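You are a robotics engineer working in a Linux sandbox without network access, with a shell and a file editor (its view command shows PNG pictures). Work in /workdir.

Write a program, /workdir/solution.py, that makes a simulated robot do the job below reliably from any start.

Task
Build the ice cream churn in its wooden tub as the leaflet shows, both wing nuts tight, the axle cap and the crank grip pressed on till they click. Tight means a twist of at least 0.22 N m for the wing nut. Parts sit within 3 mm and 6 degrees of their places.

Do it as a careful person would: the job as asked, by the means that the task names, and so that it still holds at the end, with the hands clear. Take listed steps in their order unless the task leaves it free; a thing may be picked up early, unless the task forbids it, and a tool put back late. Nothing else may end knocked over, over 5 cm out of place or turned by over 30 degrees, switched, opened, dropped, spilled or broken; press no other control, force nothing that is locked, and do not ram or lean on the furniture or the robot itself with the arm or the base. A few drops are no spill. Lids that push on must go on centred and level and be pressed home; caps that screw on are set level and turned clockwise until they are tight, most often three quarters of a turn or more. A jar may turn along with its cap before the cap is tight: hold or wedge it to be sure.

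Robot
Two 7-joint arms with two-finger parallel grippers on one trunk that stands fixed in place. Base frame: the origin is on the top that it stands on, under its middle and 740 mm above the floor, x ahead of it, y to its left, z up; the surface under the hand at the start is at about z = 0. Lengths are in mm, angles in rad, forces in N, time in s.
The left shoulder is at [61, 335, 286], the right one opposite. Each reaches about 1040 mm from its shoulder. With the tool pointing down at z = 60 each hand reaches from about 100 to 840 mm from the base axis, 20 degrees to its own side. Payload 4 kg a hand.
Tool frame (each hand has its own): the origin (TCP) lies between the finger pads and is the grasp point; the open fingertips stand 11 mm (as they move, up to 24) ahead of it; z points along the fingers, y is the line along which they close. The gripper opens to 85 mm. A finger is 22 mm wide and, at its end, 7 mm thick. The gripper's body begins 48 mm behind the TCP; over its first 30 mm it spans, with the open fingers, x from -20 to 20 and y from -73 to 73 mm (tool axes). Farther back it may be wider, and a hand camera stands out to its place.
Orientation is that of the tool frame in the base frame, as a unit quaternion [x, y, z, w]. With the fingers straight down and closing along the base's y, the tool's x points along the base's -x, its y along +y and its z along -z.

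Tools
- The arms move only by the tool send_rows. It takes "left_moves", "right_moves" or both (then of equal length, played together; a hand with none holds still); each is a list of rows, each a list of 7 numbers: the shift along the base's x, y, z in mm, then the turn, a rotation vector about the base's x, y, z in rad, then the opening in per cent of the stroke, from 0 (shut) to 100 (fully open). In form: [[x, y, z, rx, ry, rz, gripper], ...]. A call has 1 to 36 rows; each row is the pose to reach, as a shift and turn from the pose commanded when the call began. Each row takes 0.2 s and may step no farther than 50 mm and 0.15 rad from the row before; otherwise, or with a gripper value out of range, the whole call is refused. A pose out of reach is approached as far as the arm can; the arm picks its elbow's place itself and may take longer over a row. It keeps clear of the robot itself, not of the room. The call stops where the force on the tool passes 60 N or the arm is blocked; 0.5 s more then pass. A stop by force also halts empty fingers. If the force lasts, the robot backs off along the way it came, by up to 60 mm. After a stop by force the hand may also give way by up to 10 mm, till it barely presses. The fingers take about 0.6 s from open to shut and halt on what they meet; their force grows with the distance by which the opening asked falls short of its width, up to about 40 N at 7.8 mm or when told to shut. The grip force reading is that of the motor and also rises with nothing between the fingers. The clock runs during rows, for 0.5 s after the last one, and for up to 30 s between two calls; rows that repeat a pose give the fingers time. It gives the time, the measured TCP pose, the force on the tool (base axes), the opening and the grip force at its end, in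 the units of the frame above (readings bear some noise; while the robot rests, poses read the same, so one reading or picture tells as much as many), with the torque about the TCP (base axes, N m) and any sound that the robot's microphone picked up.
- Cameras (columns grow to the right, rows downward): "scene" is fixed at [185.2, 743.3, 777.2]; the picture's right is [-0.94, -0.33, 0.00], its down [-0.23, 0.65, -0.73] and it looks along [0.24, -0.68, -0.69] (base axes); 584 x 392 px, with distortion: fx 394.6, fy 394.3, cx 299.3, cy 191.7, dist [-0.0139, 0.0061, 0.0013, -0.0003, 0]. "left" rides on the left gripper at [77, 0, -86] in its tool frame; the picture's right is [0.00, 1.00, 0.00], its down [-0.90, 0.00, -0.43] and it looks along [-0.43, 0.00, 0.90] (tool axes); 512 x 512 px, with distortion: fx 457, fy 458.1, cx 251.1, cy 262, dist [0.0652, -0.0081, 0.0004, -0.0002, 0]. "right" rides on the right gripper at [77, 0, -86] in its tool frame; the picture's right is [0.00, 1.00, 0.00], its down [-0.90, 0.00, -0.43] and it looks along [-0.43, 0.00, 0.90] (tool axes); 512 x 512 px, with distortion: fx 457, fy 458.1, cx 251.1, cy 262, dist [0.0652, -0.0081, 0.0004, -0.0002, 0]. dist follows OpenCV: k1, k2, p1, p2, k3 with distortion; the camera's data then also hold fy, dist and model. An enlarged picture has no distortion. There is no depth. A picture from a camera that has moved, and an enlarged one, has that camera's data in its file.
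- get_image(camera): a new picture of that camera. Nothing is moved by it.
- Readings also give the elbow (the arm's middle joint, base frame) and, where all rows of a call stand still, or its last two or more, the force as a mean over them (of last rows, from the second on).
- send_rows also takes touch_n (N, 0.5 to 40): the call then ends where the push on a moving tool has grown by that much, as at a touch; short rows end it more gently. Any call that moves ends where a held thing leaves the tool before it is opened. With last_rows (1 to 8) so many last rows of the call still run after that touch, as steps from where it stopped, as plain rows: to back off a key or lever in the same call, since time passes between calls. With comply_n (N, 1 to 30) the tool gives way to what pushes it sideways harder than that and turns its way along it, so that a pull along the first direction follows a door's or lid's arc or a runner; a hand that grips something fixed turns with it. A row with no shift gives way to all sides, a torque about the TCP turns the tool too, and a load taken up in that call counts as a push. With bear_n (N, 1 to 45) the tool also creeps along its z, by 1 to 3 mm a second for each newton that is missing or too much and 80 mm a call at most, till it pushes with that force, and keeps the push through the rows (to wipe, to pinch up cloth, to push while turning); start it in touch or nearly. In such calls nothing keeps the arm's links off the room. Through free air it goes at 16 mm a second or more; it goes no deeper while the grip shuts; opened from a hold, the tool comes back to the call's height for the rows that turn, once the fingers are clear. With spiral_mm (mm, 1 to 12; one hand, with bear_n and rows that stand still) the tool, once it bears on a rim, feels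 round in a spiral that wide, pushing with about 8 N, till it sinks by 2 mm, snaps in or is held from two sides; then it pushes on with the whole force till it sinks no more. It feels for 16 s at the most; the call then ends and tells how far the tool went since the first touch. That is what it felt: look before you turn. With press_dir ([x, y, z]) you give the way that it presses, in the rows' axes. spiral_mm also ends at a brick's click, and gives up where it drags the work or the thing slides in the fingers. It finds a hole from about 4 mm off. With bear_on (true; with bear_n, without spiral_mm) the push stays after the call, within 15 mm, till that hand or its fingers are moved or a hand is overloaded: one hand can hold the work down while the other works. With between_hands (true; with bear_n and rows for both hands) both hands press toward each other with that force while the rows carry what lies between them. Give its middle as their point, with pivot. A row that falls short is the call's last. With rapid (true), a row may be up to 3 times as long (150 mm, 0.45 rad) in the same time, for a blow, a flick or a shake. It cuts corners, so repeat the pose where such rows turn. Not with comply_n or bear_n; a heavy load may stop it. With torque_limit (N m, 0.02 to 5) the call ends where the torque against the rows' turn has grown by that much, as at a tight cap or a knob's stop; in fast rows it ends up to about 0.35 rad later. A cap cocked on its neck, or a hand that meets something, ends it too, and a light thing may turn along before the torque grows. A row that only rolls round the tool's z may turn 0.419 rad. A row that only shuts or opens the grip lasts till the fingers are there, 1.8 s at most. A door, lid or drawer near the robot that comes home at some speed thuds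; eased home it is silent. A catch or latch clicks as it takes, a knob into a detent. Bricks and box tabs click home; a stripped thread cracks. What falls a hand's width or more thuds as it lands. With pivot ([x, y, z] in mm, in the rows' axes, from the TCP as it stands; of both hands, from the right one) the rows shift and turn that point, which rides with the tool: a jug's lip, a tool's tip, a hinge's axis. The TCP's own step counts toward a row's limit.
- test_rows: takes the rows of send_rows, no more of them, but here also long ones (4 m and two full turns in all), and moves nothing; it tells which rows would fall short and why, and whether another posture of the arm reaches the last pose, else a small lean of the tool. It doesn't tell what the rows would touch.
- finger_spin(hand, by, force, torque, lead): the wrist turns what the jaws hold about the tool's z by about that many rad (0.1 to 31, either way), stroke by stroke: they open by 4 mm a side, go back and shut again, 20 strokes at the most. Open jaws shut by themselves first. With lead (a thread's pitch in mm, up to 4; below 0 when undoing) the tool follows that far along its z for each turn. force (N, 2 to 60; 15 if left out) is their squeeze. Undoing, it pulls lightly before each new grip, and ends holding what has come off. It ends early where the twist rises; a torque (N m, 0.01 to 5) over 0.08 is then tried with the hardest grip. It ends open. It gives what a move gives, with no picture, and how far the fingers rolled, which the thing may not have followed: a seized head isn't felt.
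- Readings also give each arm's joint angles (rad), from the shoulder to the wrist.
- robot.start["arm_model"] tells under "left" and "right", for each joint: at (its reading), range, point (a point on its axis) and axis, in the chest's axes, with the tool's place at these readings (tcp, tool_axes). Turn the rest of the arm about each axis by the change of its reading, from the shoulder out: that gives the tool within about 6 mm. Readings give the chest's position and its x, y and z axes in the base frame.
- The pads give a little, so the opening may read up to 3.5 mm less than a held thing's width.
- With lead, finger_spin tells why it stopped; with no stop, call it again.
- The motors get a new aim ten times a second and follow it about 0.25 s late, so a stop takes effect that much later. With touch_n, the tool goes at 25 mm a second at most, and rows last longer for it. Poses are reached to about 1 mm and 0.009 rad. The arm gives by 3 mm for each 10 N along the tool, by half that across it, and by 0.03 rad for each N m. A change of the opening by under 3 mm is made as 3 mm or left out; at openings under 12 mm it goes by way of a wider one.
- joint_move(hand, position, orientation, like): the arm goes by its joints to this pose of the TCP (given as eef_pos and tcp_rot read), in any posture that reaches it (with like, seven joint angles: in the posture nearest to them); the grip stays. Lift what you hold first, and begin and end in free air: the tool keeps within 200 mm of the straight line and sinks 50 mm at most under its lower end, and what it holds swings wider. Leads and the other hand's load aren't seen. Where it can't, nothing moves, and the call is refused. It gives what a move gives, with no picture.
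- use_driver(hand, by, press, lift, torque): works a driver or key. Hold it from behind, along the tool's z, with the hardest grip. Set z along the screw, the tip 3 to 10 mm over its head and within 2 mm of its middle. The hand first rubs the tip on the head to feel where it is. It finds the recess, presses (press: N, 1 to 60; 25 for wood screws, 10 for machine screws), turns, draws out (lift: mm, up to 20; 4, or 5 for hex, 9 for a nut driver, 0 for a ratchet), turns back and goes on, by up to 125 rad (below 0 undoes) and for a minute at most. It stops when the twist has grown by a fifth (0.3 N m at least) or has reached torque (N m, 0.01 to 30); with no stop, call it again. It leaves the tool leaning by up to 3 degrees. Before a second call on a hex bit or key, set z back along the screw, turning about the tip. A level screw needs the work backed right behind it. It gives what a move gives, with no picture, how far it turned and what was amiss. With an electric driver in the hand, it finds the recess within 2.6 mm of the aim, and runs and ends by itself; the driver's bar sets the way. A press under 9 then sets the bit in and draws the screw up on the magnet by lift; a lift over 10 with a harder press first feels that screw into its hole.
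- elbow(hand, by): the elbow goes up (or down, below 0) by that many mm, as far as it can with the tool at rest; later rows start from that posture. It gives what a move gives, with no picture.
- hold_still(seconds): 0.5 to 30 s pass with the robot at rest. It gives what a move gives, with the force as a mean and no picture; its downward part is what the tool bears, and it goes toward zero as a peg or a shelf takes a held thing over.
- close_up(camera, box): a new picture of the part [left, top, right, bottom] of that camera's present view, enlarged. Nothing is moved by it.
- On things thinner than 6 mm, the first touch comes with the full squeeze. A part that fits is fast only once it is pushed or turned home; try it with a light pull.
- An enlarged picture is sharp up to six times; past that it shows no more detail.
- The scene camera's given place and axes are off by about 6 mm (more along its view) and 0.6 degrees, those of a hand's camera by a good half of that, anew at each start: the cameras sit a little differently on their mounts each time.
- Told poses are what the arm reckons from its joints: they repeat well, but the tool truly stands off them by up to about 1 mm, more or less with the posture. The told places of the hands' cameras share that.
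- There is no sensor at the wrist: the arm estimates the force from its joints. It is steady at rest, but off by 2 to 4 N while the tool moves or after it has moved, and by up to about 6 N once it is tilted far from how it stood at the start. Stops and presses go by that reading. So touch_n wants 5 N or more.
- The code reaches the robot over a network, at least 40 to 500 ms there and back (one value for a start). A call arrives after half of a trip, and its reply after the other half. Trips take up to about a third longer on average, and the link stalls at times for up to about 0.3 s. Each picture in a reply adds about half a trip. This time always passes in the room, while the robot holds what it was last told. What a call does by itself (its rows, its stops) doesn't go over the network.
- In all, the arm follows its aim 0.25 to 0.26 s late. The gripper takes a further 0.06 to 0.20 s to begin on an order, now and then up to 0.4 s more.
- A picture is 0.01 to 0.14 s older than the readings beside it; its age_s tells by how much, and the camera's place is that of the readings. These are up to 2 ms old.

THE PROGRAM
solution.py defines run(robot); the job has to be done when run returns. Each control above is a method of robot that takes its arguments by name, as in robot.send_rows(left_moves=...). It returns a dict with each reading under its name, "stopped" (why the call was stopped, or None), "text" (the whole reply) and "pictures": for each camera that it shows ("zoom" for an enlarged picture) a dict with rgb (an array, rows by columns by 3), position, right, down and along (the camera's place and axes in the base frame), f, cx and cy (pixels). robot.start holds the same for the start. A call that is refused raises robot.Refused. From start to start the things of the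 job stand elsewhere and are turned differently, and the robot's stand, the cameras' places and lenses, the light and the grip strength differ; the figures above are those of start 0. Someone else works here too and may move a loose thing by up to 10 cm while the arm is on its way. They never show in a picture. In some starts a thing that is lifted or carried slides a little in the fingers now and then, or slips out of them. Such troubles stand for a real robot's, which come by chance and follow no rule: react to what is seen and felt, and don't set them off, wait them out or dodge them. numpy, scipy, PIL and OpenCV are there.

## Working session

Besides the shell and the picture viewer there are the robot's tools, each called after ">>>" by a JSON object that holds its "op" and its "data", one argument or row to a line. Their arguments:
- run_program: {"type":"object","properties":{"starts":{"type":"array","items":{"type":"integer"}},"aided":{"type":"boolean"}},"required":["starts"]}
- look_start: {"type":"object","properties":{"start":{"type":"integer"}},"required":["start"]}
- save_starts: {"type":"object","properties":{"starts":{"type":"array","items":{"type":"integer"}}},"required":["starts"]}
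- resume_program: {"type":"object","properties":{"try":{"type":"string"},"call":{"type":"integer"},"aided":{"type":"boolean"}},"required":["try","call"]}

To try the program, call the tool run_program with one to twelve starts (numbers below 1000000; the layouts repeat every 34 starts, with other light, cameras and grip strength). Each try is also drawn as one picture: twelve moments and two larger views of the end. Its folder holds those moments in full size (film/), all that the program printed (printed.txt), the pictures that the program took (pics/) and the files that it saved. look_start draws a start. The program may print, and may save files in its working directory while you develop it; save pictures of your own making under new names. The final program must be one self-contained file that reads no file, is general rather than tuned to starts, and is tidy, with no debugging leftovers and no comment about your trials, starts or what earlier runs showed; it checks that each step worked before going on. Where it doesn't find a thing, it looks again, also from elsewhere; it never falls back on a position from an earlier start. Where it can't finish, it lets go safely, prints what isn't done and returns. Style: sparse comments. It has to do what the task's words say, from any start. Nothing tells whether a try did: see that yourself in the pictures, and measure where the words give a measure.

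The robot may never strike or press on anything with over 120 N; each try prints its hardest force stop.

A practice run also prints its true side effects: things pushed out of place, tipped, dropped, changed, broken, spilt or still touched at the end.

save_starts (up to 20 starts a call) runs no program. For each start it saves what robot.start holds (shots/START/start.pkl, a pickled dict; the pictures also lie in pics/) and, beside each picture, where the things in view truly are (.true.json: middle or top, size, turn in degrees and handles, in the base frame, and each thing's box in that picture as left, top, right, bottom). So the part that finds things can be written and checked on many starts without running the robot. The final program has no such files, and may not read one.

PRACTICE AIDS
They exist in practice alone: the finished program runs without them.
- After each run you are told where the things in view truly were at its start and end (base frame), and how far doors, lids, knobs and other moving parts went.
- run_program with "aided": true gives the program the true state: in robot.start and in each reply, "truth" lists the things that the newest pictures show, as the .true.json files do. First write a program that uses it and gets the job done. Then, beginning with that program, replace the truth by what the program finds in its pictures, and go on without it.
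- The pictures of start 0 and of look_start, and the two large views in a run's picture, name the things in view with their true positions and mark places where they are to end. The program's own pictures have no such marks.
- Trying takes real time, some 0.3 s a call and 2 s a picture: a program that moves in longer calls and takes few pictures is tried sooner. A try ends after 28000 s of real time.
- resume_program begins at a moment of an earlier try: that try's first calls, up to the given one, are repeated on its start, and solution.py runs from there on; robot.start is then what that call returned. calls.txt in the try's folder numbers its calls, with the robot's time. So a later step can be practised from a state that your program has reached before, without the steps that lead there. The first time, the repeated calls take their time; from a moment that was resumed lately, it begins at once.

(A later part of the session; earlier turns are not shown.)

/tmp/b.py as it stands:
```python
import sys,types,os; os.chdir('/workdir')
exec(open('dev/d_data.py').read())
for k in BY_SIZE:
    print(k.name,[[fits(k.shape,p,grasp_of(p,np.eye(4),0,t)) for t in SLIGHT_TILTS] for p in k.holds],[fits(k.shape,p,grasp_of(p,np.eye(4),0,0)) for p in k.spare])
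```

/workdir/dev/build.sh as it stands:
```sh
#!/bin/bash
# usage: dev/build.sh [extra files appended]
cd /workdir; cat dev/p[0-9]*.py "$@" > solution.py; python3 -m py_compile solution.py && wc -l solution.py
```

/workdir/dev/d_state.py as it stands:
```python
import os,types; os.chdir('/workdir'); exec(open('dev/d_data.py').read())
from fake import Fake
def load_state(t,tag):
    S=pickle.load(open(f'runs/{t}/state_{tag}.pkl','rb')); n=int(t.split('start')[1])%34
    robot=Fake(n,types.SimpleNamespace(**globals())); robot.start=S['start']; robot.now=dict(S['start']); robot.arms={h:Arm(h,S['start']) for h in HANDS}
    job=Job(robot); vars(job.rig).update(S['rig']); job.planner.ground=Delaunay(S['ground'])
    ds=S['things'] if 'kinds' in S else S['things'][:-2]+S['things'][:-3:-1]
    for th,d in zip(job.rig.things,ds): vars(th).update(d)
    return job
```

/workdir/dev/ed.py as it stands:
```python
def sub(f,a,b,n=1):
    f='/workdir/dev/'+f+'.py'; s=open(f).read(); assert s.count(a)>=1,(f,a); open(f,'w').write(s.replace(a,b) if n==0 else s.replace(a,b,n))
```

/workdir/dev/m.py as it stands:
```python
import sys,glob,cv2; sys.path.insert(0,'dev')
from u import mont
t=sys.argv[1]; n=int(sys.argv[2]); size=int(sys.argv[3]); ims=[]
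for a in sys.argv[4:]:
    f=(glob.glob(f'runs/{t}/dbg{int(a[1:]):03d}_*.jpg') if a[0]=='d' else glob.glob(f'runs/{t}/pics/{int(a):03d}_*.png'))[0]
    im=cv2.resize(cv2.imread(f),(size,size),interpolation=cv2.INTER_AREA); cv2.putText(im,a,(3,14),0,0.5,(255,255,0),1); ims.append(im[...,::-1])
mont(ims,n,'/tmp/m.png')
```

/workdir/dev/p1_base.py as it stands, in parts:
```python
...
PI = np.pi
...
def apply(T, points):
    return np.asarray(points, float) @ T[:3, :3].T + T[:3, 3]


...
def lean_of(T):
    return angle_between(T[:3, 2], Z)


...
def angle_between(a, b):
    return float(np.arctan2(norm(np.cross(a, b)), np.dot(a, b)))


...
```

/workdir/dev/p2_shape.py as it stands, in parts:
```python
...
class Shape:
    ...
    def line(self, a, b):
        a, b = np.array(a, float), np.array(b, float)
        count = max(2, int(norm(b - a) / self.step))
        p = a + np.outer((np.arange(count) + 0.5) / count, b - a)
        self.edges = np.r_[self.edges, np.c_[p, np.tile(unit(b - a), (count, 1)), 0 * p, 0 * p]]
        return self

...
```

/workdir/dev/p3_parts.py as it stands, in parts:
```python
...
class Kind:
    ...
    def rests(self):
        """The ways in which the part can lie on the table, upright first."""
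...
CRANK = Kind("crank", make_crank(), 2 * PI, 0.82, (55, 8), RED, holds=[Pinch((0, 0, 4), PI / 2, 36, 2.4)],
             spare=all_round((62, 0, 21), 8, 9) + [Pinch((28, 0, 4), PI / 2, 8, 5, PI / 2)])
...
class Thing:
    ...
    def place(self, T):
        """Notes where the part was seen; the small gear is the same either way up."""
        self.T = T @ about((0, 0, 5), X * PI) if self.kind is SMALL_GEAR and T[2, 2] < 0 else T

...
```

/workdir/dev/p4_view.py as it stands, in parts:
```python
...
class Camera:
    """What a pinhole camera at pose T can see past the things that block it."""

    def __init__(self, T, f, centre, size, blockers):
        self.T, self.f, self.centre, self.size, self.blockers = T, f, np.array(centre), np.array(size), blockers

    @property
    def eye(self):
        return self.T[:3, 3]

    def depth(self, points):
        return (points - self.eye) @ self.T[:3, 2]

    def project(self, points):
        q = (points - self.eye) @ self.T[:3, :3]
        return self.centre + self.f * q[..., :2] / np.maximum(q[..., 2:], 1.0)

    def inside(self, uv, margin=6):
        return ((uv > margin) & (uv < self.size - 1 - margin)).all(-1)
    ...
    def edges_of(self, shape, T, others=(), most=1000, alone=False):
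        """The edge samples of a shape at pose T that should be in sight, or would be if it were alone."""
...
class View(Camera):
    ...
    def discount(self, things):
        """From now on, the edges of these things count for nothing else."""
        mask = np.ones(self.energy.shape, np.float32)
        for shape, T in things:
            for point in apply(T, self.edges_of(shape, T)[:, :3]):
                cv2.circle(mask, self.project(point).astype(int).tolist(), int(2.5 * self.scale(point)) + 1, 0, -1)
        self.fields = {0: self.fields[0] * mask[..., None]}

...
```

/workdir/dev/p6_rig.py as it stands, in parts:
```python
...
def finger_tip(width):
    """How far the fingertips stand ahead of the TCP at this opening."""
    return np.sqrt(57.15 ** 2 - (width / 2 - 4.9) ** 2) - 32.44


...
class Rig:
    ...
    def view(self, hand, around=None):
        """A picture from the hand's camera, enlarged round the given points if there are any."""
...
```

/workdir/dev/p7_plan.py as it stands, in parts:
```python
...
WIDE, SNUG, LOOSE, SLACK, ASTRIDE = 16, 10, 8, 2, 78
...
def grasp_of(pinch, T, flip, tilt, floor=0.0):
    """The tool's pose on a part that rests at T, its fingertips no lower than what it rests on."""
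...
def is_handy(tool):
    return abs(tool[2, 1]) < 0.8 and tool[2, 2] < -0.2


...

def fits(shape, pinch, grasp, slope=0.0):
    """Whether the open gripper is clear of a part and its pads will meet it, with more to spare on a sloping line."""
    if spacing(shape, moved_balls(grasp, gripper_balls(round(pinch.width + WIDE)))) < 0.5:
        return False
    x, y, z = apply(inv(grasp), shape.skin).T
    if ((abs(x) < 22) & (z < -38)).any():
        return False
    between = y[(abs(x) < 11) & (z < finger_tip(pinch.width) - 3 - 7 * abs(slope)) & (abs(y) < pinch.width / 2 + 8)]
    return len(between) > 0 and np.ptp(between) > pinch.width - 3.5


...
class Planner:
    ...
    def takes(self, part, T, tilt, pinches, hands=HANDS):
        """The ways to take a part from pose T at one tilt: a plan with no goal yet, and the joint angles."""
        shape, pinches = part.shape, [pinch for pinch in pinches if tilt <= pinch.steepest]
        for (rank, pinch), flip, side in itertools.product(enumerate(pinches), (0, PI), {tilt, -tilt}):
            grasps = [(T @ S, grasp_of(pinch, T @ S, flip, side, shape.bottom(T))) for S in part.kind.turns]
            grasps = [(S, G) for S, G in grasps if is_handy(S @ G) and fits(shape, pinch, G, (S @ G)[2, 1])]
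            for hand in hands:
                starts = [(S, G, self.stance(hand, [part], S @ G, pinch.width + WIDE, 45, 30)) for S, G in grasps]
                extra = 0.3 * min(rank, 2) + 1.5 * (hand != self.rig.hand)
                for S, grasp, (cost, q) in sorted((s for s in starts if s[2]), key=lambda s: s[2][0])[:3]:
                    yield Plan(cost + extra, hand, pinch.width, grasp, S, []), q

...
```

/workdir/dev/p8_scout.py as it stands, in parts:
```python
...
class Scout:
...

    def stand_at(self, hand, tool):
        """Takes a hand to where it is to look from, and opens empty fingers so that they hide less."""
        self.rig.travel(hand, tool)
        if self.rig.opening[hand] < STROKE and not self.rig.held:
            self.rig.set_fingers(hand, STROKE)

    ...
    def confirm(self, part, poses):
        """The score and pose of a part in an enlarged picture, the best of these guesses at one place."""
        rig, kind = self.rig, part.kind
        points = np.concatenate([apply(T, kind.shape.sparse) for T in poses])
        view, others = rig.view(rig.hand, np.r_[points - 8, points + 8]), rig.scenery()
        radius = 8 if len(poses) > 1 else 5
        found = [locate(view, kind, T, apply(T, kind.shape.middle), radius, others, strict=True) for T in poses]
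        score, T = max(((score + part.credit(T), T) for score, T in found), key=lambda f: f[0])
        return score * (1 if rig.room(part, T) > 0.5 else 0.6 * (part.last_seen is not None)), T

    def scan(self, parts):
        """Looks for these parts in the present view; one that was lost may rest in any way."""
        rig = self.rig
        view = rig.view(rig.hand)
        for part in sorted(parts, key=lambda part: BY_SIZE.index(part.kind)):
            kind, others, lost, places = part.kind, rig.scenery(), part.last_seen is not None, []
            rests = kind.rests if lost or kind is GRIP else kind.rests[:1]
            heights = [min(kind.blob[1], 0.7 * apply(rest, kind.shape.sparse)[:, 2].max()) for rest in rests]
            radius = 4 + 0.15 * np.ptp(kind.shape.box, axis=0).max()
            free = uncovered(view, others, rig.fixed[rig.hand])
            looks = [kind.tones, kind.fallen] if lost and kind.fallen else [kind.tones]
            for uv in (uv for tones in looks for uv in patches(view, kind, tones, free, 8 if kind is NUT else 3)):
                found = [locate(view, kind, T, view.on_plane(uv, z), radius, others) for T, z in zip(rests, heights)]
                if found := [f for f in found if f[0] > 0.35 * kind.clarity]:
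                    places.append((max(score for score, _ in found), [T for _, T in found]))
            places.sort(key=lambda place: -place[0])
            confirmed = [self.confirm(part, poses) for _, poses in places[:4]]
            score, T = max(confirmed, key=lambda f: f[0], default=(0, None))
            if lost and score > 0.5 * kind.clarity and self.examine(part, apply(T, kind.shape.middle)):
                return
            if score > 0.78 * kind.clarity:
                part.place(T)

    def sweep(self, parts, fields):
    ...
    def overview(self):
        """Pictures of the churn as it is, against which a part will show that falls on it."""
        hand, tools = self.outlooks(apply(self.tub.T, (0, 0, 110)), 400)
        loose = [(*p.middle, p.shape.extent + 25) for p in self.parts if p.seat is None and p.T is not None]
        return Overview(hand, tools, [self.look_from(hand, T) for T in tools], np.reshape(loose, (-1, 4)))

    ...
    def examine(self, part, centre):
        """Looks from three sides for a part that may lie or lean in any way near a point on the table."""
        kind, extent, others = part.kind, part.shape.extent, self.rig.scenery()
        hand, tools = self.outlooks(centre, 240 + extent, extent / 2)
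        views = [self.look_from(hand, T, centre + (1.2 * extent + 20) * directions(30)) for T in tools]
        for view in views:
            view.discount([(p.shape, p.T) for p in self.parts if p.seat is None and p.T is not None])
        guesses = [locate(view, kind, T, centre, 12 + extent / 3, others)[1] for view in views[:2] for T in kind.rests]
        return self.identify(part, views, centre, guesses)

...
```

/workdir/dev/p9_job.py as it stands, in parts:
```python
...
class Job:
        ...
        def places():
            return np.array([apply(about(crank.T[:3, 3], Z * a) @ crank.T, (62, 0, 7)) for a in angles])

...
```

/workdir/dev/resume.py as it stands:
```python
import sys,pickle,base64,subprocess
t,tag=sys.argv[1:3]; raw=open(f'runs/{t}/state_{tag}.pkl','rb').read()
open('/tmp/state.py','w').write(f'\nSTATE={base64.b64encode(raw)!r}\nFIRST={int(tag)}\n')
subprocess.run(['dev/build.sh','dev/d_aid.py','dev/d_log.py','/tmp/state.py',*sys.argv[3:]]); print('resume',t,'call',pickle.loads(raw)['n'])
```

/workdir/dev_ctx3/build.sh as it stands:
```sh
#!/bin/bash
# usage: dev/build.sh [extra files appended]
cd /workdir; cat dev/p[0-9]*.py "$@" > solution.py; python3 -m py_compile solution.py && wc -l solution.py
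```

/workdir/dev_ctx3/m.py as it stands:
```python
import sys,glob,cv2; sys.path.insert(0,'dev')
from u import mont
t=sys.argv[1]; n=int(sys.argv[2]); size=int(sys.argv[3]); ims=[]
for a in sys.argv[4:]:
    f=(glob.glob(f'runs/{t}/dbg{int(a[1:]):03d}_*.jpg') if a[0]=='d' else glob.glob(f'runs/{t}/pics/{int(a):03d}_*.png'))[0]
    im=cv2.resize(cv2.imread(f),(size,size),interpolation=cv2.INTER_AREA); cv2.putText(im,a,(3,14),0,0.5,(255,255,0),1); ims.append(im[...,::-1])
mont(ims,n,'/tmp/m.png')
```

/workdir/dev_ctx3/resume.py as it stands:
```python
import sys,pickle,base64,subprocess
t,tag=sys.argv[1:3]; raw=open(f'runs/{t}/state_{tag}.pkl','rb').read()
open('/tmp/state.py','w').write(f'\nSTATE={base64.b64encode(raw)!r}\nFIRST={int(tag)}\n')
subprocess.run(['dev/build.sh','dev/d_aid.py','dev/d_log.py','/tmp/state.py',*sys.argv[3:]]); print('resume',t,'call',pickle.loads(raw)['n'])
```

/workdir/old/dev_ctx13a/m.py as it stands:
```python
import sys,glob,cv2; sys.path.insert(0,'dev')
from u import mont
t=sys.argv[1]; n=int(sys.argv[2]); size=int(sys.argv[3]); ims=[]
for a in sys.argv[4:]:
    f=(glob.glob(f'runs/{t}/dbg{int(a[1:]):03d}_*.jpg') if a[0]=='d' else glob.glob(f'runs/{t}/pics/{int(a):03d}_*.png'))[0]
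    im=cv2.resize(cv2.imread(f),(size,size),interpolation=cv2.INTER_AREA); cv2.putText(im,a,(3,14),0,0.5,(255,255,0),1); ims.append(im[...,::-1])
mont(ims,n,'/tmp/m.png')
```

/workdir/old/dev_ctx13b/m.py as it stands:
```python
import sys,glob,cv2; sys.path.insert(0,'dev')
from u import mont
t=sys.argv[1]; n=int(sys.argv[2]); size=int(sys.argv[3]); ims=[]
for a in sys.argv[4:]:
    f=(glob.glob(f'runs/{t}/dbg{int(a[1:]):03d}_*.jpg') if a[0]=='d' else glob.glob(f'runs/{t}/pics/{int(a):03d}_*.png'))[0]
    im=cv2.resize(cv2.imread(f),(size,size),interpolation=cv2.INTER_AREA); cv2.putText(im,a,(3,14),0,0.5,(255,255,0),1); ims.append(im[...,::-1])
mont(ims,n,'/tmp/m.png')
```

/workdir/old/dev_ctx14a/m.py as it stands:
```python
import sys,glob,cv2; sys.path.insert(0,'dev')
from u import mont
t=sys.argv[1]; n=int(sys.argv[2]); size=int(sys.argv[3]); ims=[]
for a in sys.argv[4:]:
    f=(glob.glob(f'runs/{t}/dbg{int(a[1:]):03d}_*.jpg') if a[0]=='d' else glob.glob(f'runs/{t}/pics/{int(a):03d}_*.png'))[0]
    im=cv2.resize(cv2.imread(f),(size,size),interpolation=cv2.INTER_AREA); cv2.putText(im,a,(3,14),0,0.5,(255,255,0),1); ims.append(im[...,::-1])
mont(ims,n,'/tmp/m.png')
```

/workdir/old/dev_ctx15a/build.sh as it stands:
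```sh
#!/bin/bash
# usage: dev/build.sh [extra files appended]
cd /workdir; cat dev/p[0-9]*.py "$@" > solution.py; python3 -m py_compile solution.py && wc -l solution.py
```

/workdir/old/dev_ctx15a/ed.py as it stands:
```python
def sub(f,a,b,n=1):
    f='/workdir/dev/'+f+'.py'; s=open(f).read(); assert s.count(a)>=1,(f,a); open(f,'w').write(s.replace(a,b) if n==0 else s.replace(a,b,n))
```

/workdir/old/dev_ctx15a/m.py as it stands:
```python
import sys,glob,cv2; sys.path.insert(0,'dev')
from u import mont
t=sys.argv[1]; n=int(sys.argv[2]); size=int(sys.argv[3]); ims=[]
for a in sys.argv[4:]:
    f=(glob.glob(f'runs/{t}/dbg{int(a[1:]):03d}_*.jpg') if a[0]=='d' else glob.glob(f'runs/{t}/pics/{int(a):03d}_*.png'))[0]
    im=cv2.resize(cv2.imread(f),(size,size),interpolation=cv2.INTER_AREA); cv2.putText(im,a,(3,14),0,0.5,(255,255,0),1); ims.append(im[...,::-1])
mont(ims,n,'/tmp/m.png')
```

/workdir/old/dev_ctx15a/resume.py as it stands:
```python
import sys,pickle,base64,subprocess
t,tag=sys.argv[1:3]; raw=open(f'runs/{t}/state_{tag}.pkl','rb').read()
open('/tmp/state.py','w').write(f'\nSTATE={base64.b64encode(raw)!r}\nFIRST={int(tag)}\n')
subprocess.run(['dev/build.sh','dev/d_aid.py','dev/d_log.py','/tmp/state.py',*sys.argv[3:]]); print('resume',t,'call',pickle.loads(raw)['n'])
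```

```bash
cd /workdir; sed -n 343,354p runs/052_start132/log.txt | cut -c1-200; python3 dev/m.py 052_start132 4 330 d95 d96 d97 d98 d100 d101 d115 d116
```

```text
1554 #797 stand_at l [0.0, 0.0, 0.0, 0.0]  tcp=[ 455.7 -179.   266.3] F=[0.4, 1.3, -1.0] w=85.3  
  scan left [ 456. -179.  266.] 1
   [95] confirm wingnut d=[ -1.2  -3.5   8.   62.6 108.3 124.9] sc=0.16>0.41/221 at [ 468.7 -213.1    8.    12.7  106.5   96.8] true-est=[0.5 1.5 0. ] yaw=147.0 tilt=90
       rel=0.63 of 8 lean=90
   [96] confirm wingnut d=[  5.2 -16.3   8.  -16.  -96.  -66.8] sc=0.12>0.24/203 at [ 411.4 -300.7    8.    24.3 -105.3  -98.6] true-est=[68.1 89.6  0. ] yaw=147.0 tilt=90
       rel=0.34 of 8 lean=90
   [97] confirm wingnut d=[  -0.3    8.6   -7.1  -21.5   88.  -116.2] sc=0.12>0.32/174 at [ 610.2 -238.8   10.9 -107.5  -21.8   31. ] true-est=[-131.4   27.7   -0.1] yaw=147.0 tilt=90
       rel=0.37 of 6 lean=108
   [98] confirm wingnut d=[  0.3  13.3   8.   44.8 -78.6  18.2] sc=0.21>0.50/192 at [ 335.5 -134.8    8.    91.2  -24.4  -52.4] true-est=[145.2 -63.3   0. ] yaw=147.0 tilt=90
       rel=0.85 of 7 lean=90
   [99] identify/examine wing nut ok=False seed=[ 329. -140.    7.] rank=4.8 rel=0.32 at [ 334.1 -144.1    5.5   43.2   19.6  -81.8] lean=43 true-est=[141.9 -54.   -4. ] yaw=147.0 tilt=90 17s
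  scanned 25.3 s; missing []
```

View /tmp/m.png

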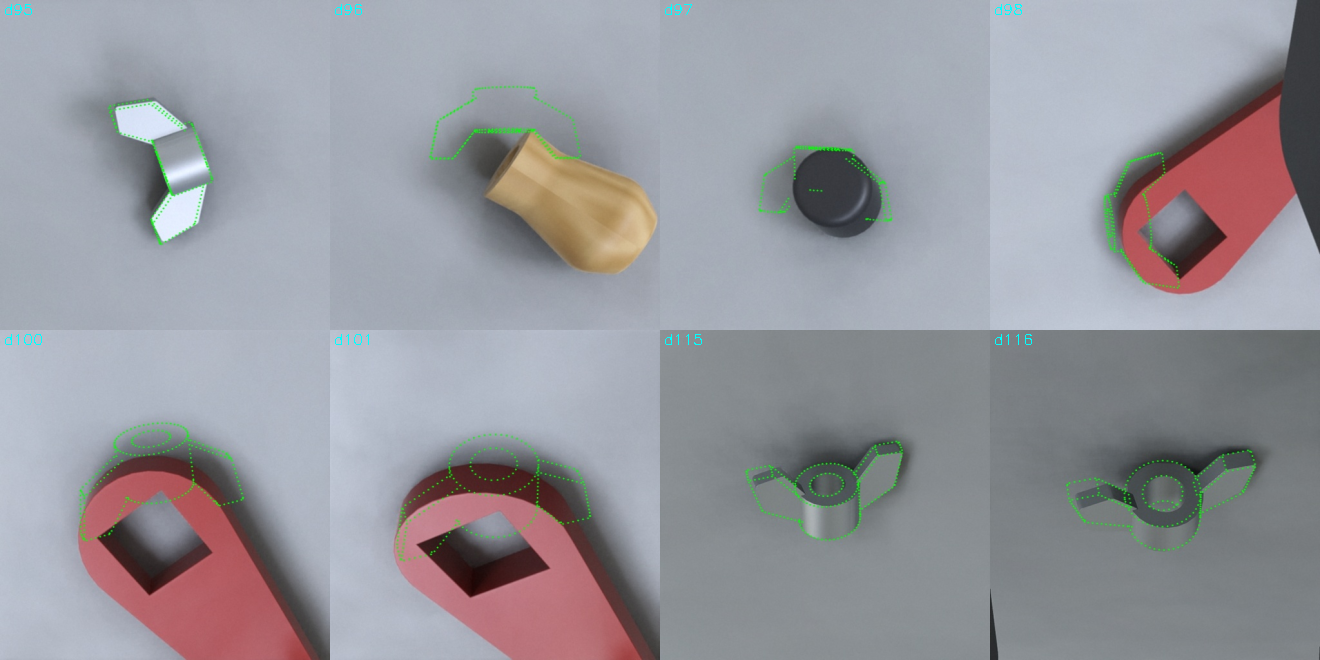

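```bash
cd /workdir; cat > /tmp/e.py <<'E'
from ed import sub
sub('p7_plan','''def fits(shape, pinch, grasp, slope=0.0):
    """Whether the open gripper is clear of a part and its pads will meet it, with more to spare on a sloping line."""''','''def fits(shape, pinch, grasp, slant=(0, 0)):
    """Whether the open gripper is clear of a part and its pads will meet it, with more to spare where they slant."""''')
sub('p7_plan','''    between = y[(abs(x) < 11) & (z < finger_tip(pinch.width) - 3 - 7 * abs(slope)) & (abs(y) < pinch.width / 2 + 8)]
''','''    overlap = 3 + np.abs(slant) @ (4, 7)
    between = y[(abs(x) < 11) & (z < finger_tip(pinch.width) - overlap) & (abs(y) < pinch.width / 2 + 8)]
''')
sub('p7_plan','''fits(shape, pinch, G, (S @ G)[2, 1])]''','''fits(shape, pinch, G, (S @ G)[2, :2])]''')
sub('p8_scout','''    def stand_at(self, hand, tool):''','''    @property
    def loose(self):
        return [part for part in self.parts if part.seat is None and part.T is not None]

    def stand_at(self, hand, tool):''')
sub('p8_scout','''        radius = 8 if len(poses) > 1 else 5
''','''        view.discount(self.loose)
        radius = 8 if len(poses) > 1 else 5
''')
sub('p8_scout','''            view.discount([(p.shape, p.T) for p in self.parts if p.seat is None and p.T is not None])''','''            view.discount(self.loose)''')
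sub('p8_scout','''        loose = [(*p.middle, p.shape.extent + 25) for p in self.parts if p.seat is None and p.T is not None]
''','''        loose = [(*part.middle, part.shape.extent + 25) for part in self.loose]
''')
sub('p8_scout','''            confirmed = [self.confirm(part, poses) for _, poses in places[:4]]
            score, T = max(confirmed, key=lambda f: f[0], default=(0, None))
            if lost and score > 0.5 * kind.clarity and self.examine(part, apply(T, kind.shape.middle)):
                return
            if score > 0.78 * kind.clarity:
                part.place(T)
''','''            confirmed = sorted((self.confirm(part, poses) for _, poses in places[:4]), key=lambda f: -f[0])
            for score, T in confirmed[:2] if lost else ():
                if score > 0.48 * kind.clarity and self.examine(part, apply(T, kind.shape.middle)):
                    return
            if confirmed and confirmed[0][0] > (0.92 if lost else 0.78) * kind.clarity:
                part.place(confirmed[0][1])
''')
sub('p4_view','''        for shape, T in things:
            for point in apply(T, self.edges_of(shape, T)[:, :3]):''','''        for thing in things:
            for point in apply(thing.T, self.edges_of(thing.shape, thing.T)[:, :3]):''')
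E
cd dev; PYTHONPATH=. python3 /tmp/e.py; cd ..; dev/build.sh; python3 /tmp/b.py | sed 's/np.True_/T/g;s/np.False_/F/g;s/True/T/g;s/False/F/g' | head -3; cat dev/d_data.py | head -20; (timeout 560 python3 dev/t5.py 3 > /tmp/t5_new3.txt 2>&1 &) ; mkdir -p /tmp/oldw; cat old/dev_ctx15a/p[0-9]*.py > /tmp/oldw/sol.py; grep -n "solution\|p\[0" dev/d_data.py dev/d_state.py
```

```text
2517 solution.py
bridge [[T, T, T]] [T, T, T, T, T, T, T, T, T, T, T]
crank [[T, T, T]] [T, T, T, T, T, T, T, T, T]
freezer block [[T, T, T], [T, T, T]] [T, T, F, F, T, T, F, F, F, F, F, F]
import sys,pickle,glob,json; sys.path[:0]=['dev','.']
from u import mont
from layout import truth
for f in sorted(glob.glob('dev/p[0-9]*.py'))+['dev/d_aid.py']: exec(compile(open(f).read(),f,'exec'))
def fingers(tool,width): return [(FINGER, tool @ turn(Z * a) @ shift(0, width / 2, finger_tip(width))) for a in (0, PI)]
def logview(l,mount=np.eye(4)):
    v=View(dict(rgb=l['rgb'],f=l['f'],cx=l['centre'][0],cy=l['centre'][1]),l['told']@mount,fingers(l['tool'],l['width'])); v.tool=l['tool']; return v
def dataset(shots=True):
    for s in (6,12,17,25):
        D=pickle.load(open(f'runs/010_start{s}/log.pkl','rb'))
        for i,l in enumerate(D['log']): yield f'{s}:{i}{l["tag"]}',logview(l),[truth_pose(t) for t in D['truth']]
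    for s in range(34 if shots else 0):
        st=pickle.load(open(f'shots/{s}/start.pkl','rb'))
        for h in HANDS:
            p=st['pictures'][h]; tool=pose(st[h+'_eef_pos'],Rotation.from_quat(st[h+'_tcp_rot']).as_matrix())
            yield f'{s}:{h}',View(p,pose(p['position'],Rig.axes_of(p)),fingers(tool,85)),[truth_pose(t) for t in truth(s)]
def overlay(v,items,up=1,col=(0,255,0),im=None):
    im=cv2.resize(v.rgb,None,fx=up,fy=up,interpolation=cv2.INTER_CUBIC) if im is None else im
    for sh,T in items:
        rows=v.edges_of(sh,T); uv,n=v.trace(rows,T)
dev/d_data.py:4:for f in sorted(glob.glob('dev/p[0-9]*.py'))+['dev/d_aid.py']: exec(compile(open(f).read(),f,'exec'))
```

```bash
cd /workdir; sed -i "s#sorted(glob.glob('dev/p\[0-9\]\*.py'))#sorted(glob.glob(__import__('os').environ.get('PDIR','dev')+'/p[0-9]*.py'))#" dev/d_data.py; ls old/dev_ctx15a | head -3; PDIR=old/dev_ctx15a timeout 560 python3 dev/t5.py 3 > /tmp/t5_old3.txt 2>&1; sleep 5; echo OLD; cat /tmp/t5_old3.txt | cut -c1-420; echo NEW; sed 's/\(w[0-9]*\)\.[0-9]*/\1/g' /tmp/t5_new3.txt | cut -c1-420
```

```text
build.sh
c1.py
c2.py
OLD
freezer block 11s: 180 w48:37/50>93>90 w48:44/46>0>0 | 90 w48:36/36>90>90 w48:44/46>0>0 | 90 w22:44/46>0>0 | 159 w22:33/36>90>90 w22:44/46>0>0
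cream can 2s: 180 FAIL | 90 w4:56/34>0>0
paddle 7s: 180 w10:54/21>105>102 w10:57/46>0>0 | 101 w10:59/46>0>0 | 101 w10:59/46>0>0 | 102 w10:57/46>0>0 | 90 w10:60/46>0>0
cover 5s: 180 w3:37/64>79>0 | 90 w28:44/46>0>0
bridge 3s: 167 w34:41/64>62>0 | 90 w10:44/46>0>0 | 90 w10:44/46>0>0 | 116 w10:42/64>10>0 | 116 w10:27/64>24>0
wing nut 8s: 180 w16:37/64>79>0 | 43 w16:23/20>0>0 | 90 w38:34/43>14>0 | 43 w16:60/20>0>0 | 90 w37:2/64>24>0 | 130 w38:41/64>24>0 | 108 w38:35/50>24>0
bush 7s: 180 w25:37/64>79>65 w25:30/34>0>0 | 65 w25:32/34>0>0 | 90 w25:44/46>0>0
small gear 50s: 90 w40:21/57>17>0 | 90 w40:1/64>24>0 | 90 w40:16/57>17>0 | 90 w40:36/43>14>0 | 90 w40:56/29>6>0 | 90 w40:46/36>10>0
large gear 19s: 180 w64:54/50>76>0 | 90 w64:1/64>24>0 | 90 w18:56/34>0>0 | 90 w18:58/34>0>0 | 90 w64:9/50>39>0
crank 8s: 164 w36:53/57>86>90 w8:52/46>0>0 | 90 w8:52/46>0>0 | 90 w8:8/64>24>0 | 106 w8:43/64>10>0 | 106 w8:43/64>10>0 | 135 w8:45/61>50>0
Traceback (most recent call last):
  File "/workdir/dev/t5.py", line 14, in <module>
    seat=job.seat_by(step,step.mouths[0]); home=part.middle
                                                ^^^^^^^^^^^
  File "old/dev_ctx15a/p3_parts.py", line 207, in middle
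    return apply(self.T, self.shape.middle)
  File "old/dev_ctx15a/p1_base.py", line 96, in apply
    return np.asarray(points, float) @ T[:3, :3].T + T[:3, 3]
                                       ~^^^^^^^^
TypeError: 'NoneType' object is not subscriptable
NEW
freezer block 11s: 180 w48:37/50>93>90 w48:44/46>0>0 | 90 w48:36/36>90>90 w48:44/46>0>0 | 90 w22:44/46>0>0 | 159 w22:33/36>90>90 w22:44/46>0>0
cream can 2s: 180 FAIL | 90 w4:56/34>0>0
paddle 7s: 180 w10:54/21>105>102 w10:57/46>0>0 | 101 w10:59/46>0>0 | 101 w10:59/46>0>0 | 102 w10:57/46>0>0 | 90 w10:60/46>0>0
cover 4s: 180 w3:37/64>79>0 | 90 w28:44/46>0>0
bridge 4s: 167 w34:41/64>62>0 | 90 w10:44/46>0>0 | 90 w10:33/57>0>0 | 107 w10:61/46>0>0 | 107 w10:18/64>24>0
wing nut 10s: 180 w16:37/64>79>0 | 43 w16:23/20>0>0 | 90 w37:33/57>0>0 | 43 w16:52/9>0>0 | 90 w36:2/64>24>0 | 130 w38:41/64>24>0 | 108 w37:62/21>24>0
bush 7s: 180 w25:37/64>79>65 w25:30/34>0>0 | 65 w25:32/34>0>0 | 90 w25:44/46>0>0
small gear 47s: 90 w40:21/57>17>0 | 90 w40:1/64>24>0 | 90 w40:16/57>17>0 | 90 w40:36/43>14>0 | 90 w40:56/29>6>0 | 90 w40:46/36>10>0
large gear 17s: 180 w64:54/50>76>0 | 90 w64:1/64>24>0 | 90 w18:56/34>0>0 | 90 w18:58/34>0>0 | 90 w64:9/50>39>0
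crank 11s: 164 w36:53/57>86>90 w8:1/61>50>0 | 90 w8:8/50>39>0 | 90 w8:8/64>24>0 | 106 w8:33/66>50>0 | 106 w8:31/66>50>0 | 135 w8:45/61>50>0
Traceback (most recent call last):
  File "/workdir/dev/t5.py", line 14, in <module>
    seat=job.seat_by(step,step.mouths[0]); home=part.middle
                                                ^^^^^^^^^^^
  File "dev/p3_parts.py", line 208, in middle
    return apply(self.T, self.shape.middle)
  File "dev/p1_base.py", line 96, in apply
    return np.asarray(points, float) @ T[:3, :3].T + T[:3, 3]
                                       ~^^^^^^^^
TypeError: 'NoneType' object is not subscriptable
```

```bash
cd /workdir; cat > /tmp/a2.py <<'E'
import sys,types,os; os.chdir('/workdir')
exec(open('dev/d_data.py').read())
K=CRANK
for rest in K.rests[2:5]:
    print('rest lean',np.degrees(lean_of(rest)).round(),'x slope',np.degrees(np.arcsin(rest[2,0])).round(),'pin z',apply(rest,(62,0,21))[2].round(1))
    for pinch in K.spare:
        for tilt in (0.6,0.8,1.0,1.55):
            for side in {tilt,-tilt}:
                g=grasp_of(pinch,rest,0,side,0); t=rest@g
                if is_handy(t) and fits(K.shape,pinch,g) and abs(t[2,1])<0.3:
                    x,y,z=apply(inv(g),K.shape.skin).T; tip=finger_tip(pinch.width)
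                    ov=[ float((tip-z[(abs(x)<11)&(s*y>pinch.width/2-1.7)&(abs(y)<12)]).max(initial=-9).round(1)) for s in (1,-1)]
                    print('   ',pinch.width,round(pinch.heading,1),side,'side',t[2,1].round(2),'lean',np.degrees(angle_between(t[:3,2],-Z)).round(),'overlap',ov,fits(K.shape,pinch,g,t[2,:2]))
E
python3 /tmp/a2.py
```

```text
rest lean 90.0 x slope -7.0 pin z 10.0
    8 0.0 -1.55 side -0.13 lean 8.0 overlap [9.8, 9.8] True
rest lean 90.0 x slope -7.0 pin z 10.0
    8 0.0 1.55 side -0.13 lean 8.0 overlap [9.8, 9.8] True
    8 1.6 0.6 side -0.0 lean 42.0 overlap [26.3, 26.3] True
    8 1.6 -0.6 side -0.0 lean 27.0 overlap [34.1, 34.1] True
    8 1.6 0.8 side -0.0 lean 53.0 overlap [30.8, 30.8] True
    8 1.6 -0.8 side -0.0 lean 38.0 overlap [40.8, 40.8] True
    8 1.6 -1.0 side -0.0 lean 50.0 overlap [46.0, 46.0] True
rest lean 106.0 x slope -7.0 pin z 6.0
```

```bash
cd /workdir; sed -i 's/for side in {tilt,-tilt}:/for side,fl in itertools.product({tilt,-tilt},(0,PI)):/; s/grasp_of(pinch,rest,0,side,0)/grasp_of(pinch,rest,fl,side,0)/; s/K.rests\[2:5\]/K.rests[2:3]+K.rests[4:5]/; s/fits(K.shape,pinch,g) and/spacing(K.shape,moved_balls(g,gripper_balls(24)))>-2 and/; s/fits(K.shape,pinch,g,t\[2,:2\]))/fits(K.shape,pinch,g,t[2,:2]),spacing(K.shape,moved_balls(g,gripper_balls(24))).round(1))/' /tmp/a2.py; python3 /tmp/a2.py
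```

```text
rest lean 90.0 x slope -7.0 pin z 10.0
    8 0.0 1.0 side 0.13 lean 33.0 overlap [11.7, 11.7] False -2.0
    8 0.0 -1.0 side -0.13 lean 33.0 overlap [11.7, 11.7] False -2.0
    8 0.0 1.55 side 0.13 lean 8.0 overlap [9.8, 9.8] True 1.6
    8 0.0 -1.55 side -0.13 lean 8.0 overlap [9.8, 9.8] True 1.6
    8 0.4 0.8 side -0.26 lean 46.0 overlap [9.6, 9.6] False -2.0
    8 0.4 -0.8 side 0.26 lean 46.0 overlap [9.6, 9.6] False -2.0
    8 0.4 1.55 side -0.26 lean 15.0 overlap [7.4, 7.4] False -0.7
    8 0.4 -1.55 side 0.26 lean 15.0 overlap [7.4, 7.4] False -0.7
rest lean 106.0 x slope -7.0 pin z 6.0
    8 0.0 0.8 side 0.12 lean 61.0 overlap [11.5, 11.5] False -1.8
    8 0.0 -0.8 side -0.12 lean 61.0 overlap [11.5, 11.5] False -1.8
    8 0.0 1.0 side 0.12 lean 49.0 overlap [10.0, 8.5] False -1.8
    8 0.0 -1.0 side -0.12 lean 49.0 overlap [8.5, 10.0] False -1.8
```

```bash
cd /workdir; cat > /tmp/e.py <<'E'
from ed import sub
sub('p7_plan','''    least = (floor + 1.5) * (floor > 4) + 11 * abs(x) + (pinch.width + WIDE + 14) / 2 * abs(y)
''','''    floor = 0.0 if pinch.thin and floor < 4 else max(floor, 0.0) + 1.5
    least = floor + 11 * abs(x) + (pinch.width + WIDE + 14) / 2 * abs(y)
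''')
sub('p7_plan','''    overlap = 3 + np.abs(slant) @ (4, 7)
''','''    overlap = 3 + np.abs(slant) @ (4, 7) if pinch.thin else 1.5 + 5 * abs(slant[1])
''')
sub('p3_parts','''# the slope of the closing line, and how far the tool may tilt about it.
Pinch = collections.namedtuple("Pinch", "middle heading width depth slope steepest", defaults=[0.0, PI])''','''# the slope of the closing line, how far the tool may tilt about it, and whether the pads meet thin edges.
Pinch = collections.namedtuple("Pinch", "middle heading width depth slope steepest thin", defaults=[0.0, PI, False])''')
sub('p3_parts','''[Pinch((0, 0, 15), a, 38 * np.cos(a), 9) for a in (0, 0.1, -0.1, 0.2, -0.2, 0.3, -0.3)])''','''[Pinch((0, 0, 15), a, 38 - 4 * abs(a), 9, thin=True) for a in (0, 0.1, -0.1, 0.2, -0.2, 0.3, -0.3)])''')
E
cd dev; PYTHONPATH=. python3 /tmp/e.py; cd ..; dev/build.sh; timeout 500 python3 dev/t5.py 3 nut crank bridge bush cover 2>&1 | sed 's/\(w[0-9]*\)\.[0-9]*/\1/g' | head -5 | cut -c1-420
```

```text
2518 solution.py
cover 5s: 180 w3:37/64>79>0 | 90 w28:50/46>0>0
bridge 4s: 167 w34:41/57>69>0 | 90 w10:44/46>0>0 | 90 w10:44/46>0>0 | 107 w10:61/46>0>0 | 107 w10:32/64>10>0
wing nut 10s: 180 w16:37/64>79>0 | 43 w16:23/20>0>0 | 90 w37:33/57>0>0 | 43 w16:26/20>0>0 | 90 w36:2/64>24>0 | 130 w38:41/64>24>0 | 108 w37:1/64>44>0
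bush 6s: 180 w25:37/64>79>65 w25:30/34>0>0 | 65 w25:48/20>0>0 | 90 w25:46/46>0>0
crank 9s: 164 w36:38/64>62>0 | 90 w8:8/64>24>0 | 90 w8:8/64>24>0 | 106 w8:33/61>50>0 | 106 w8:16/61>50>0 | 135 w8:46/56>50>0
```

```bash
cd /workdir; (PDIR=old/dev_ctx15a timeout 500 python3 dev/t5.py 3 crank bridge paddle 2>&1 | head -3 | cut -c1-300 > /tmp/o.txt &); timeout 500 python3 dev/t5.py 3 crank bridge paddle 2>&1 | head -3 | cut -c1-300; sleep 3; cat /tmp/o.txt
```

```text
paddle 7s: 180 w10:71/21>87>90 w10:44/46>0>0 | 101 w10:59/46>0>0 | 101 w10:59/46>0>0 | 102 w10:57/46>0>0 | 90 w10:60/46>0>0
bridge 7s: 167 w34:41/64>62>0 | 90 w10:48/46>0>0 | 90 w10:44/46>0>0 | 107 w10:32/64>10>0 | 107 w10:32/64>10>0
crank 9s: 164 w36:38/64>62>0 | 90 w8:12/61>50>0 | 90 w8:8/64>24>0 | 106 w8:17/61>50>0 | 106 w8:16/61>50>0 | 135 w8:45/61>50>0
paddle 7s: 180 w10:71/21>87>90 w10:44/46>0>0 | 101 w10:59/46>0>0 | 101 w10:59/46>0>0 | 102 w10:57/46>0>0 | 90 w10:60/46>0>0
bridge 4s: 167 w34:41/64>62>0 | 90 w10:48/46>0>0 | 90 w10:48/46>0>0 | 116 w10:42/64>10>0 | 116 w10:27/64>24>0
crank 7s: 164 w36:38/64>62>0 | 90 w8:12/61>50>0 | 90 w8:52/46>0>0 | 106 w8:17/61>50>0 | 106 w8:16/61>50>0 | 135 w8:45/61>50>0
```

```bash
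cd /workdir; (timeout 900 python3 dev/t4.py $(seq 0 33) > /tmp/t4.txt 2>&1 &); echo "SEED=5; N=16" > /tmp/s.py; python3 dev/resume.py 049_start132 7 /tmp/s.py /tmp/n.py
```

```text
2728 solution.py
resume 049_start132 call 435
```

>>> {"op": "resume_program", "data": {
  "try": "049_start132",
  "call": 435,
  "aided": true
}}

```text
start 132: the program ran to its end; ended at 1128 s after 154 calls; force stops 0; side effects: none; picture: runs/053_start132/film.png
truly, at the start (base frame, mm): freezer block middle [537.0, 195.0, 66.0], turned -87.0 degrees; freezer block middle [540.0, 87.0, 66.0], turned -7.0 degrees; cream can middle [544.0, 336.0, 64.0], turned -174.0 degrees; clear churn cover middle [464.0, 470.0, 11.0], turned 86.0 degrees; churn bridge middle [519.0, -182.0, 26.0], turned -84.0 degrees; brass bush middle [490.0, 213.0, 9.0], turned -25.0 degrees; small gear middle [174.0, 273.0, 5.0], turned 8.0 degrees; large gear middle [539.0, 15.0, 11.0], turned 166.0 degrees; crank arm middle [312.0, -171.0, 15.0], turned -101.0 degrees; wing nut middle [207.0, -16.0, 9.0], turned 111.0 degrees; wing nut middle [442.0, -67.0, 9.0], turned 173.0 degrees; axle cap middle [601.0, -230.0, 8.0], turned 160.0 degrees; wooden crank grip middle [380.0, -278.0, 12.0], turned 0.0 degrees; churn tub middle [345.0, 100.0, 90.0], turned -90.0 degrees; leaflet middle [743.0, 87.0, 133.0], turned -87.0 degrees
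truly, at the end (base frame, mm): freezer block middle [412.0, 101.0, 78.0], turned -90.0 degrees; freezer block middle [279.0, 100.0, 78.0], turned -89.0 degrees; cream can middle [344.0, 100.0, 76.0], turned -157.0 degrees; churn paddle middle [344.0, 99.0, 102.0], turned -30.0 degrees; clear churn cover middle [344.0, 99.0, 145.0], turned 41.0 degrees; churn bridge middle [345.0, 100.0, 186.0], turned -90.0 degrees; brass bush middle [490.0, 213.0, 9.0], turned -25.0 degrees; small gear middle [174.0, 273.0, 5.0], turned 8.0 degrees; large gear middle [539.0, 15.0, 11.0], turned 166.0 degrees; crank arm middle [312.0, -171.0, 15.0], turned -101.0 degrees; wing nut middle [345.0, -12.0, 179.0], turned -155.0 degrees; wing nut middle [564.0, -139.0, 8.0], turned 178.0 degrees; axle cap middle [601.0, -230.0, 8.0], turned 160.0 degrees; wooden crank grip middle [380.0, -285.0, 12.0], turned -78.0 degrees
laid
lean 90 roll -19 z 8.0 w 36.8 tilt 56 side 0.03 true [([477.0, -206.0, 8.0], 90)] -> 18.7 TROUBLE the fingers missed the wing nut
lean 90 roll 11 z 8.0 w 37.2 tilt 33 side 0.00 true [([484.0, -196.0, 8.0], 90)] -> 11.5 TROUBLE the fingers missed the wing nut
lean 97 roll -17 z 7.7 w 36.8 tilt 12 side 0.01 true [([489.0, -204.0, 8.0], 90)] -> 14.8 TROUBLE the fingers missed the wing nut
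laid
Traceback (most recent call last):
  File "solution.py", line 2695, in run
    job.complete(left)
    ~~~~~~~~~~~~^^^^^^
  File "solution.py", line 2471, in complete
    self.build(step)
    ~~~~~~~~~~^^^^^^
  File "solution.py", line 2717, in build
    plan=pl.to_stop(part,step,seat); tool=plan.start@plan.grasp
                                          ^^^^^^^^^^
AttributeError: 'NoneType' object has no attribute 'start'
```

```bash
cd /workdir; grep -n "plan wing\|identify\| pick \|approach \|left the" runs/053_start132/log.txt | cut -c1-220 | tail -32; tail -3 /tmp/t4.txt | cut -c1-200
```

```text
43:  plan wing nut left cost=4.3 w=36.8 tilt=56/29 from [ 472. -215.    8.  -81.   40.  -12.] to [440. -97.   1.  -5.   2. -13.] cpu=38
44:864 #482 approach l [0.0, 0.0, 0.0, 0.0]  tcp=[ 465.4 -137.5  147.3] F=[-0.9, 2.1, -0.8] w=53.3  
45:   [14] locate_approach wingnut d=[0.6 0.5 0.  0.  0.  1.9] sc=0.40>0.52/239 at [ 473.  -214.4    8.   -81.6   38.4  -10.2] true-est=[-0.8  0.8  0. ] yaw=147.0 tilt=90
47:871 #485 approach l [-46.2, -66.5, -1.4, 0.0]  tcp=[ 503.8 -167.8   47.1] F=[-0.9, 1.7, -0.1] w=53.3  
48:   [15] approach wingnut d=[0.3 0.1 0.2 0.  0.  0.5] sc=0.31>0.36/240 at [ 473.4 -214.4    8.2  -81.7   38.1   -9.8] true-est=[-1.   0.7 -0.2] yaw=147.0 tilt=90
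49:874 #487 approach l [-18.8, -28.7, -23.9, 0.0] {'touch_n': 12} tcp=[ 484.1 -196.    22.6] F=[-1.2, 1.4, 0.1] w=53.3  
50:875 #488 pick l [0.0, 0.0, 0.0, 0.0]  tcp=[ 485.5 -197.7   28.9] F=[-0.1, 1.1, 5.7] w=18.7  
64:   [20] identify/examine wing nut ok=True seed=[ 483. -198.    7.] rank=9.8 rel=0.69 at [ 475.7 -200.6    8.    67.5   81.3   92.9] lean=90 true-est=[-0.   1.3  0. ] yaw=111.0 tilt=90 16s
66:  plan wing nut right cost=8.1 w=37.2 tilt=33/57 from [ 476. -201.    8.   67.   81.   93.] to [ 440.  -97.    0.   -0.   -0. -120.] cpu=64
67:924 #505 approach r [0.0, 0.0, 0.0, 0.0]  tcp=[ 302.7 -328.1 1048.2] F=[-0.8, 0.9, -1.8] w=53.3  
68:   [21] locate_approach wingnut d=[0.1 1.8 0.  0.  0.  3.3] sc=0.10>0.39/231 at [ 475.8 -198.8    8.    65.7   83.9   95.1] true-est=[ 0.1 -1.   0. ] yaw=111.0 tilt=90
70:935 #511 approach r [0.6, 4.1, -81.3, 0.1]  tcp=[ 514.8 -180.5   61.3] F=[2.7, 3.3, 1.2] w=53.3  
71:   [22] approach wingnut d=[-0.6 -0.6 -0.9  0.   0.   1.2] sc=0.22>0.29/244 at [ 475.2 -199.4    7.1   65.    84.9   96. ] true-est=[ 0.8 -0.6  0.9] yaw=111.0 tilt=90
72:938 #513 approach r [-21.7, -10.0, -35.7, 0.0] {'touch_n': 12} tcp=[ 493.1 -191.    25.8] F=[2.2, -0.4, -0.6] w=53.3  
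73:939 #514 pick r [0.0, 0.0, 0.0, 0.0]  tcp=[ 496.6 -189.    32.7] F=[4.1, 3.4, 11.2] w=11.5  
87:   [27] identify/examine wing nut ok=True seed=[ 486. -205.    7.] rank=9.7 rel=0.74 at [ 478.4 -199.5    7.7  -43.2   97.3  -71.8] lean=97 true-est=[ 2.5 -0.7  1.4] yaw=63.0 tilt=90 16s
89:  plan wing nut right cost=6.7 w=36.8 tilt=12/64 from [ 478. -200.    8.  -43.   97.  -72.] to [ 443. -102.    6.  -45.   -5.   45.] cpu=92
90:992 #531 approach r [0.0, 0.0, 0.0, 0.0]  tcp=[ 418.1 -191.   153.5] F=[1.3, -2.9, -1.4] w=53.3  
91:   [28] locate_approach wingnut d=[ 0.7  0.3  0.  -0.  -0.  -0.5] sc=0.20>0.40/199 at [ 479.1 -199.2    7.7  -42.9   97.6  -72.2] true-est=[ 1.8 -0.9  1.4] yaw=63.0 tilt=90
93:997 #534 approach r [53.6, -24.7, -56.9, -0.0]  tcp=[ 483.  -201.2   65.7] F=[-1.2, 0.9, 0.1] w=53.3  
94:   [29] approach wingnut d=[-0.1  0.1  0.7 -0.  -0.  -0.4] sc=0.22>0.37/208 at [ 479.  -199.1    8.4  -42.5   97.8  -72.5] true-est=[ 1.9 -1.   0.7] yaw=63.0 tilt=90
95:999 #536 approach r [7.8, -3.8, -40.8, -0.0] {'touch_n': 12} tcp=[ 490.6 -204.4   24.7] F=[0.1, 0.4, -0.4] w=53.3  
96:1001 #537 pick r [0.0, 0.0, 0.0, 0.0]  tcp=[ 490.4 -204.3   27. ] F=[-2.6, 0.1, 3.9] w=14.8  
110:   [34] identify/examine wing nut ok=True seed=[ 472. -195.    8.] rank=13.5 rel=0.93 at [ 472.8 -193.8   -0.    -0.    -0.   -58.1] lean=0 true-est=[ 1.2 -0.2  0. ] yaw=122.0 tilt=0 15s
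112:  plan wing nut right cost=5.6 w=38 tilt=34/56 from [ 473. -194.   -0.   -0.   -0.  -58.] to [ 560. -127.   17.   90.    2.   -2.] cpu=116
113:1046 #554 approach r [0.0, 0.0, 0.0, 0.0]  tcp=[ 412.  -141.7  148.8] F=[-0.1, -1.6, -1.1] w=54.4  
114:   [35] locate_approach wingnut d=[ 0.9  0.5  0.  -0.   0.   2.5] sc=0.21>0.48/223 at [ 473.7 -193.3   -0.    -0.    -0.   -55.6] true-est=[ 0.3 -0.7  0. ] yaw=122.0 tilt=0
116:1051 #557 approach r [-1.0, 1.1, -81.6, 0.0]  tcp=[ 499.5 -175.3   61.1] F=[0.7, 1.5, 0.8] w=54.4  
117:   [36] approach wingnut d=[-0.1 -0.1 -0.3 -0.   0.   0. ] sc=0.33>0.37/223 at [ 473.6 -193.4   -0.3   -0.     0.   -55.6] true-est=[ 0.4 -0.6  0.3] yaw=122.0 tilt=0
118:1054 #559 approach r [-19.5, -13.6, -34.6, -0.0] {'touch_n': 12} tcp=[ 480.3 -188.8   26.3] F=[0.2, 1.2, 1.9] w=54.4  
119:1055 #560 pick r [0.0, 0.0, 0.0, 0.0]  tcp=[ 480.3 -189.    26.4] F=[-0.5, 1.1, 1.9] w=38.2  
141:   [43] identify/examine wing nut ok=True seed=[ 562. -139.    7.] rank=9.9 rel=0.77 at [ 562.9 -130.     6.6   14.8 -122.1  114.4] lean=93 true-est=[ 1.4 -0.   1.9] yaw=178.0 tilt=90 15s
31 15 s nut:l w16 9/9 | gear:r w40 20/20 | crank:l w8 0/0 | grip:l w27 10/64 | grip:l w27 1/9 | l0 | l0 | l0 | l0
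32 7 s nut:r w16 9/9 | nut:l w36.8 9/9 | grip:r w27 38/46 | r0 | r0 | r0 | r0
33 7 s block:r w22 20/20 | cover:r w28 34/34 | nut:l w16 20/20 | grip:l w27 38/46 | l9 | l9 | l0 | l0
```

```bash
cd /workdir; cat > solution.py <<'E'
import numpy as np, cv2
def run(robot):
    s=robot.start
    h='left' if s['left_eef_pos'][2]<s['right_eef_pos'][2] else 'right'
    ims=[]
    for w in (50,46,42,39,36,33,30,27,24,20,15,0):
        r=robot.send_rows(**{h+'_moves':[[0,0,0,0,0,0,w/0.852]]})
        o=f"{w} {r[h+'_grip_width']} {r[h+'_grip_force']} {r[h+'_wrist_force']} {r[h+'_eef_pos']}"
        r=robot.close_up(camera=h,box=[126,250,376,500]); print(o,[ (t['centre'],t['tilt'],t['yaw']) for t in r.get('truth',[]) if t['name']=='wing nut' and t['centre'][2]<99])
        ims.append(cv2.resize(r['pictures']['zoom']['rgb'],(330,330),interpolation=cv2.INTER_AREA))
    cv2.imwrite('seq.png',np.vstack([np.hstack(ims[k:k+4]) for k in (0,4,8)])[...,::-1])
E
```

```text
(no output)
```

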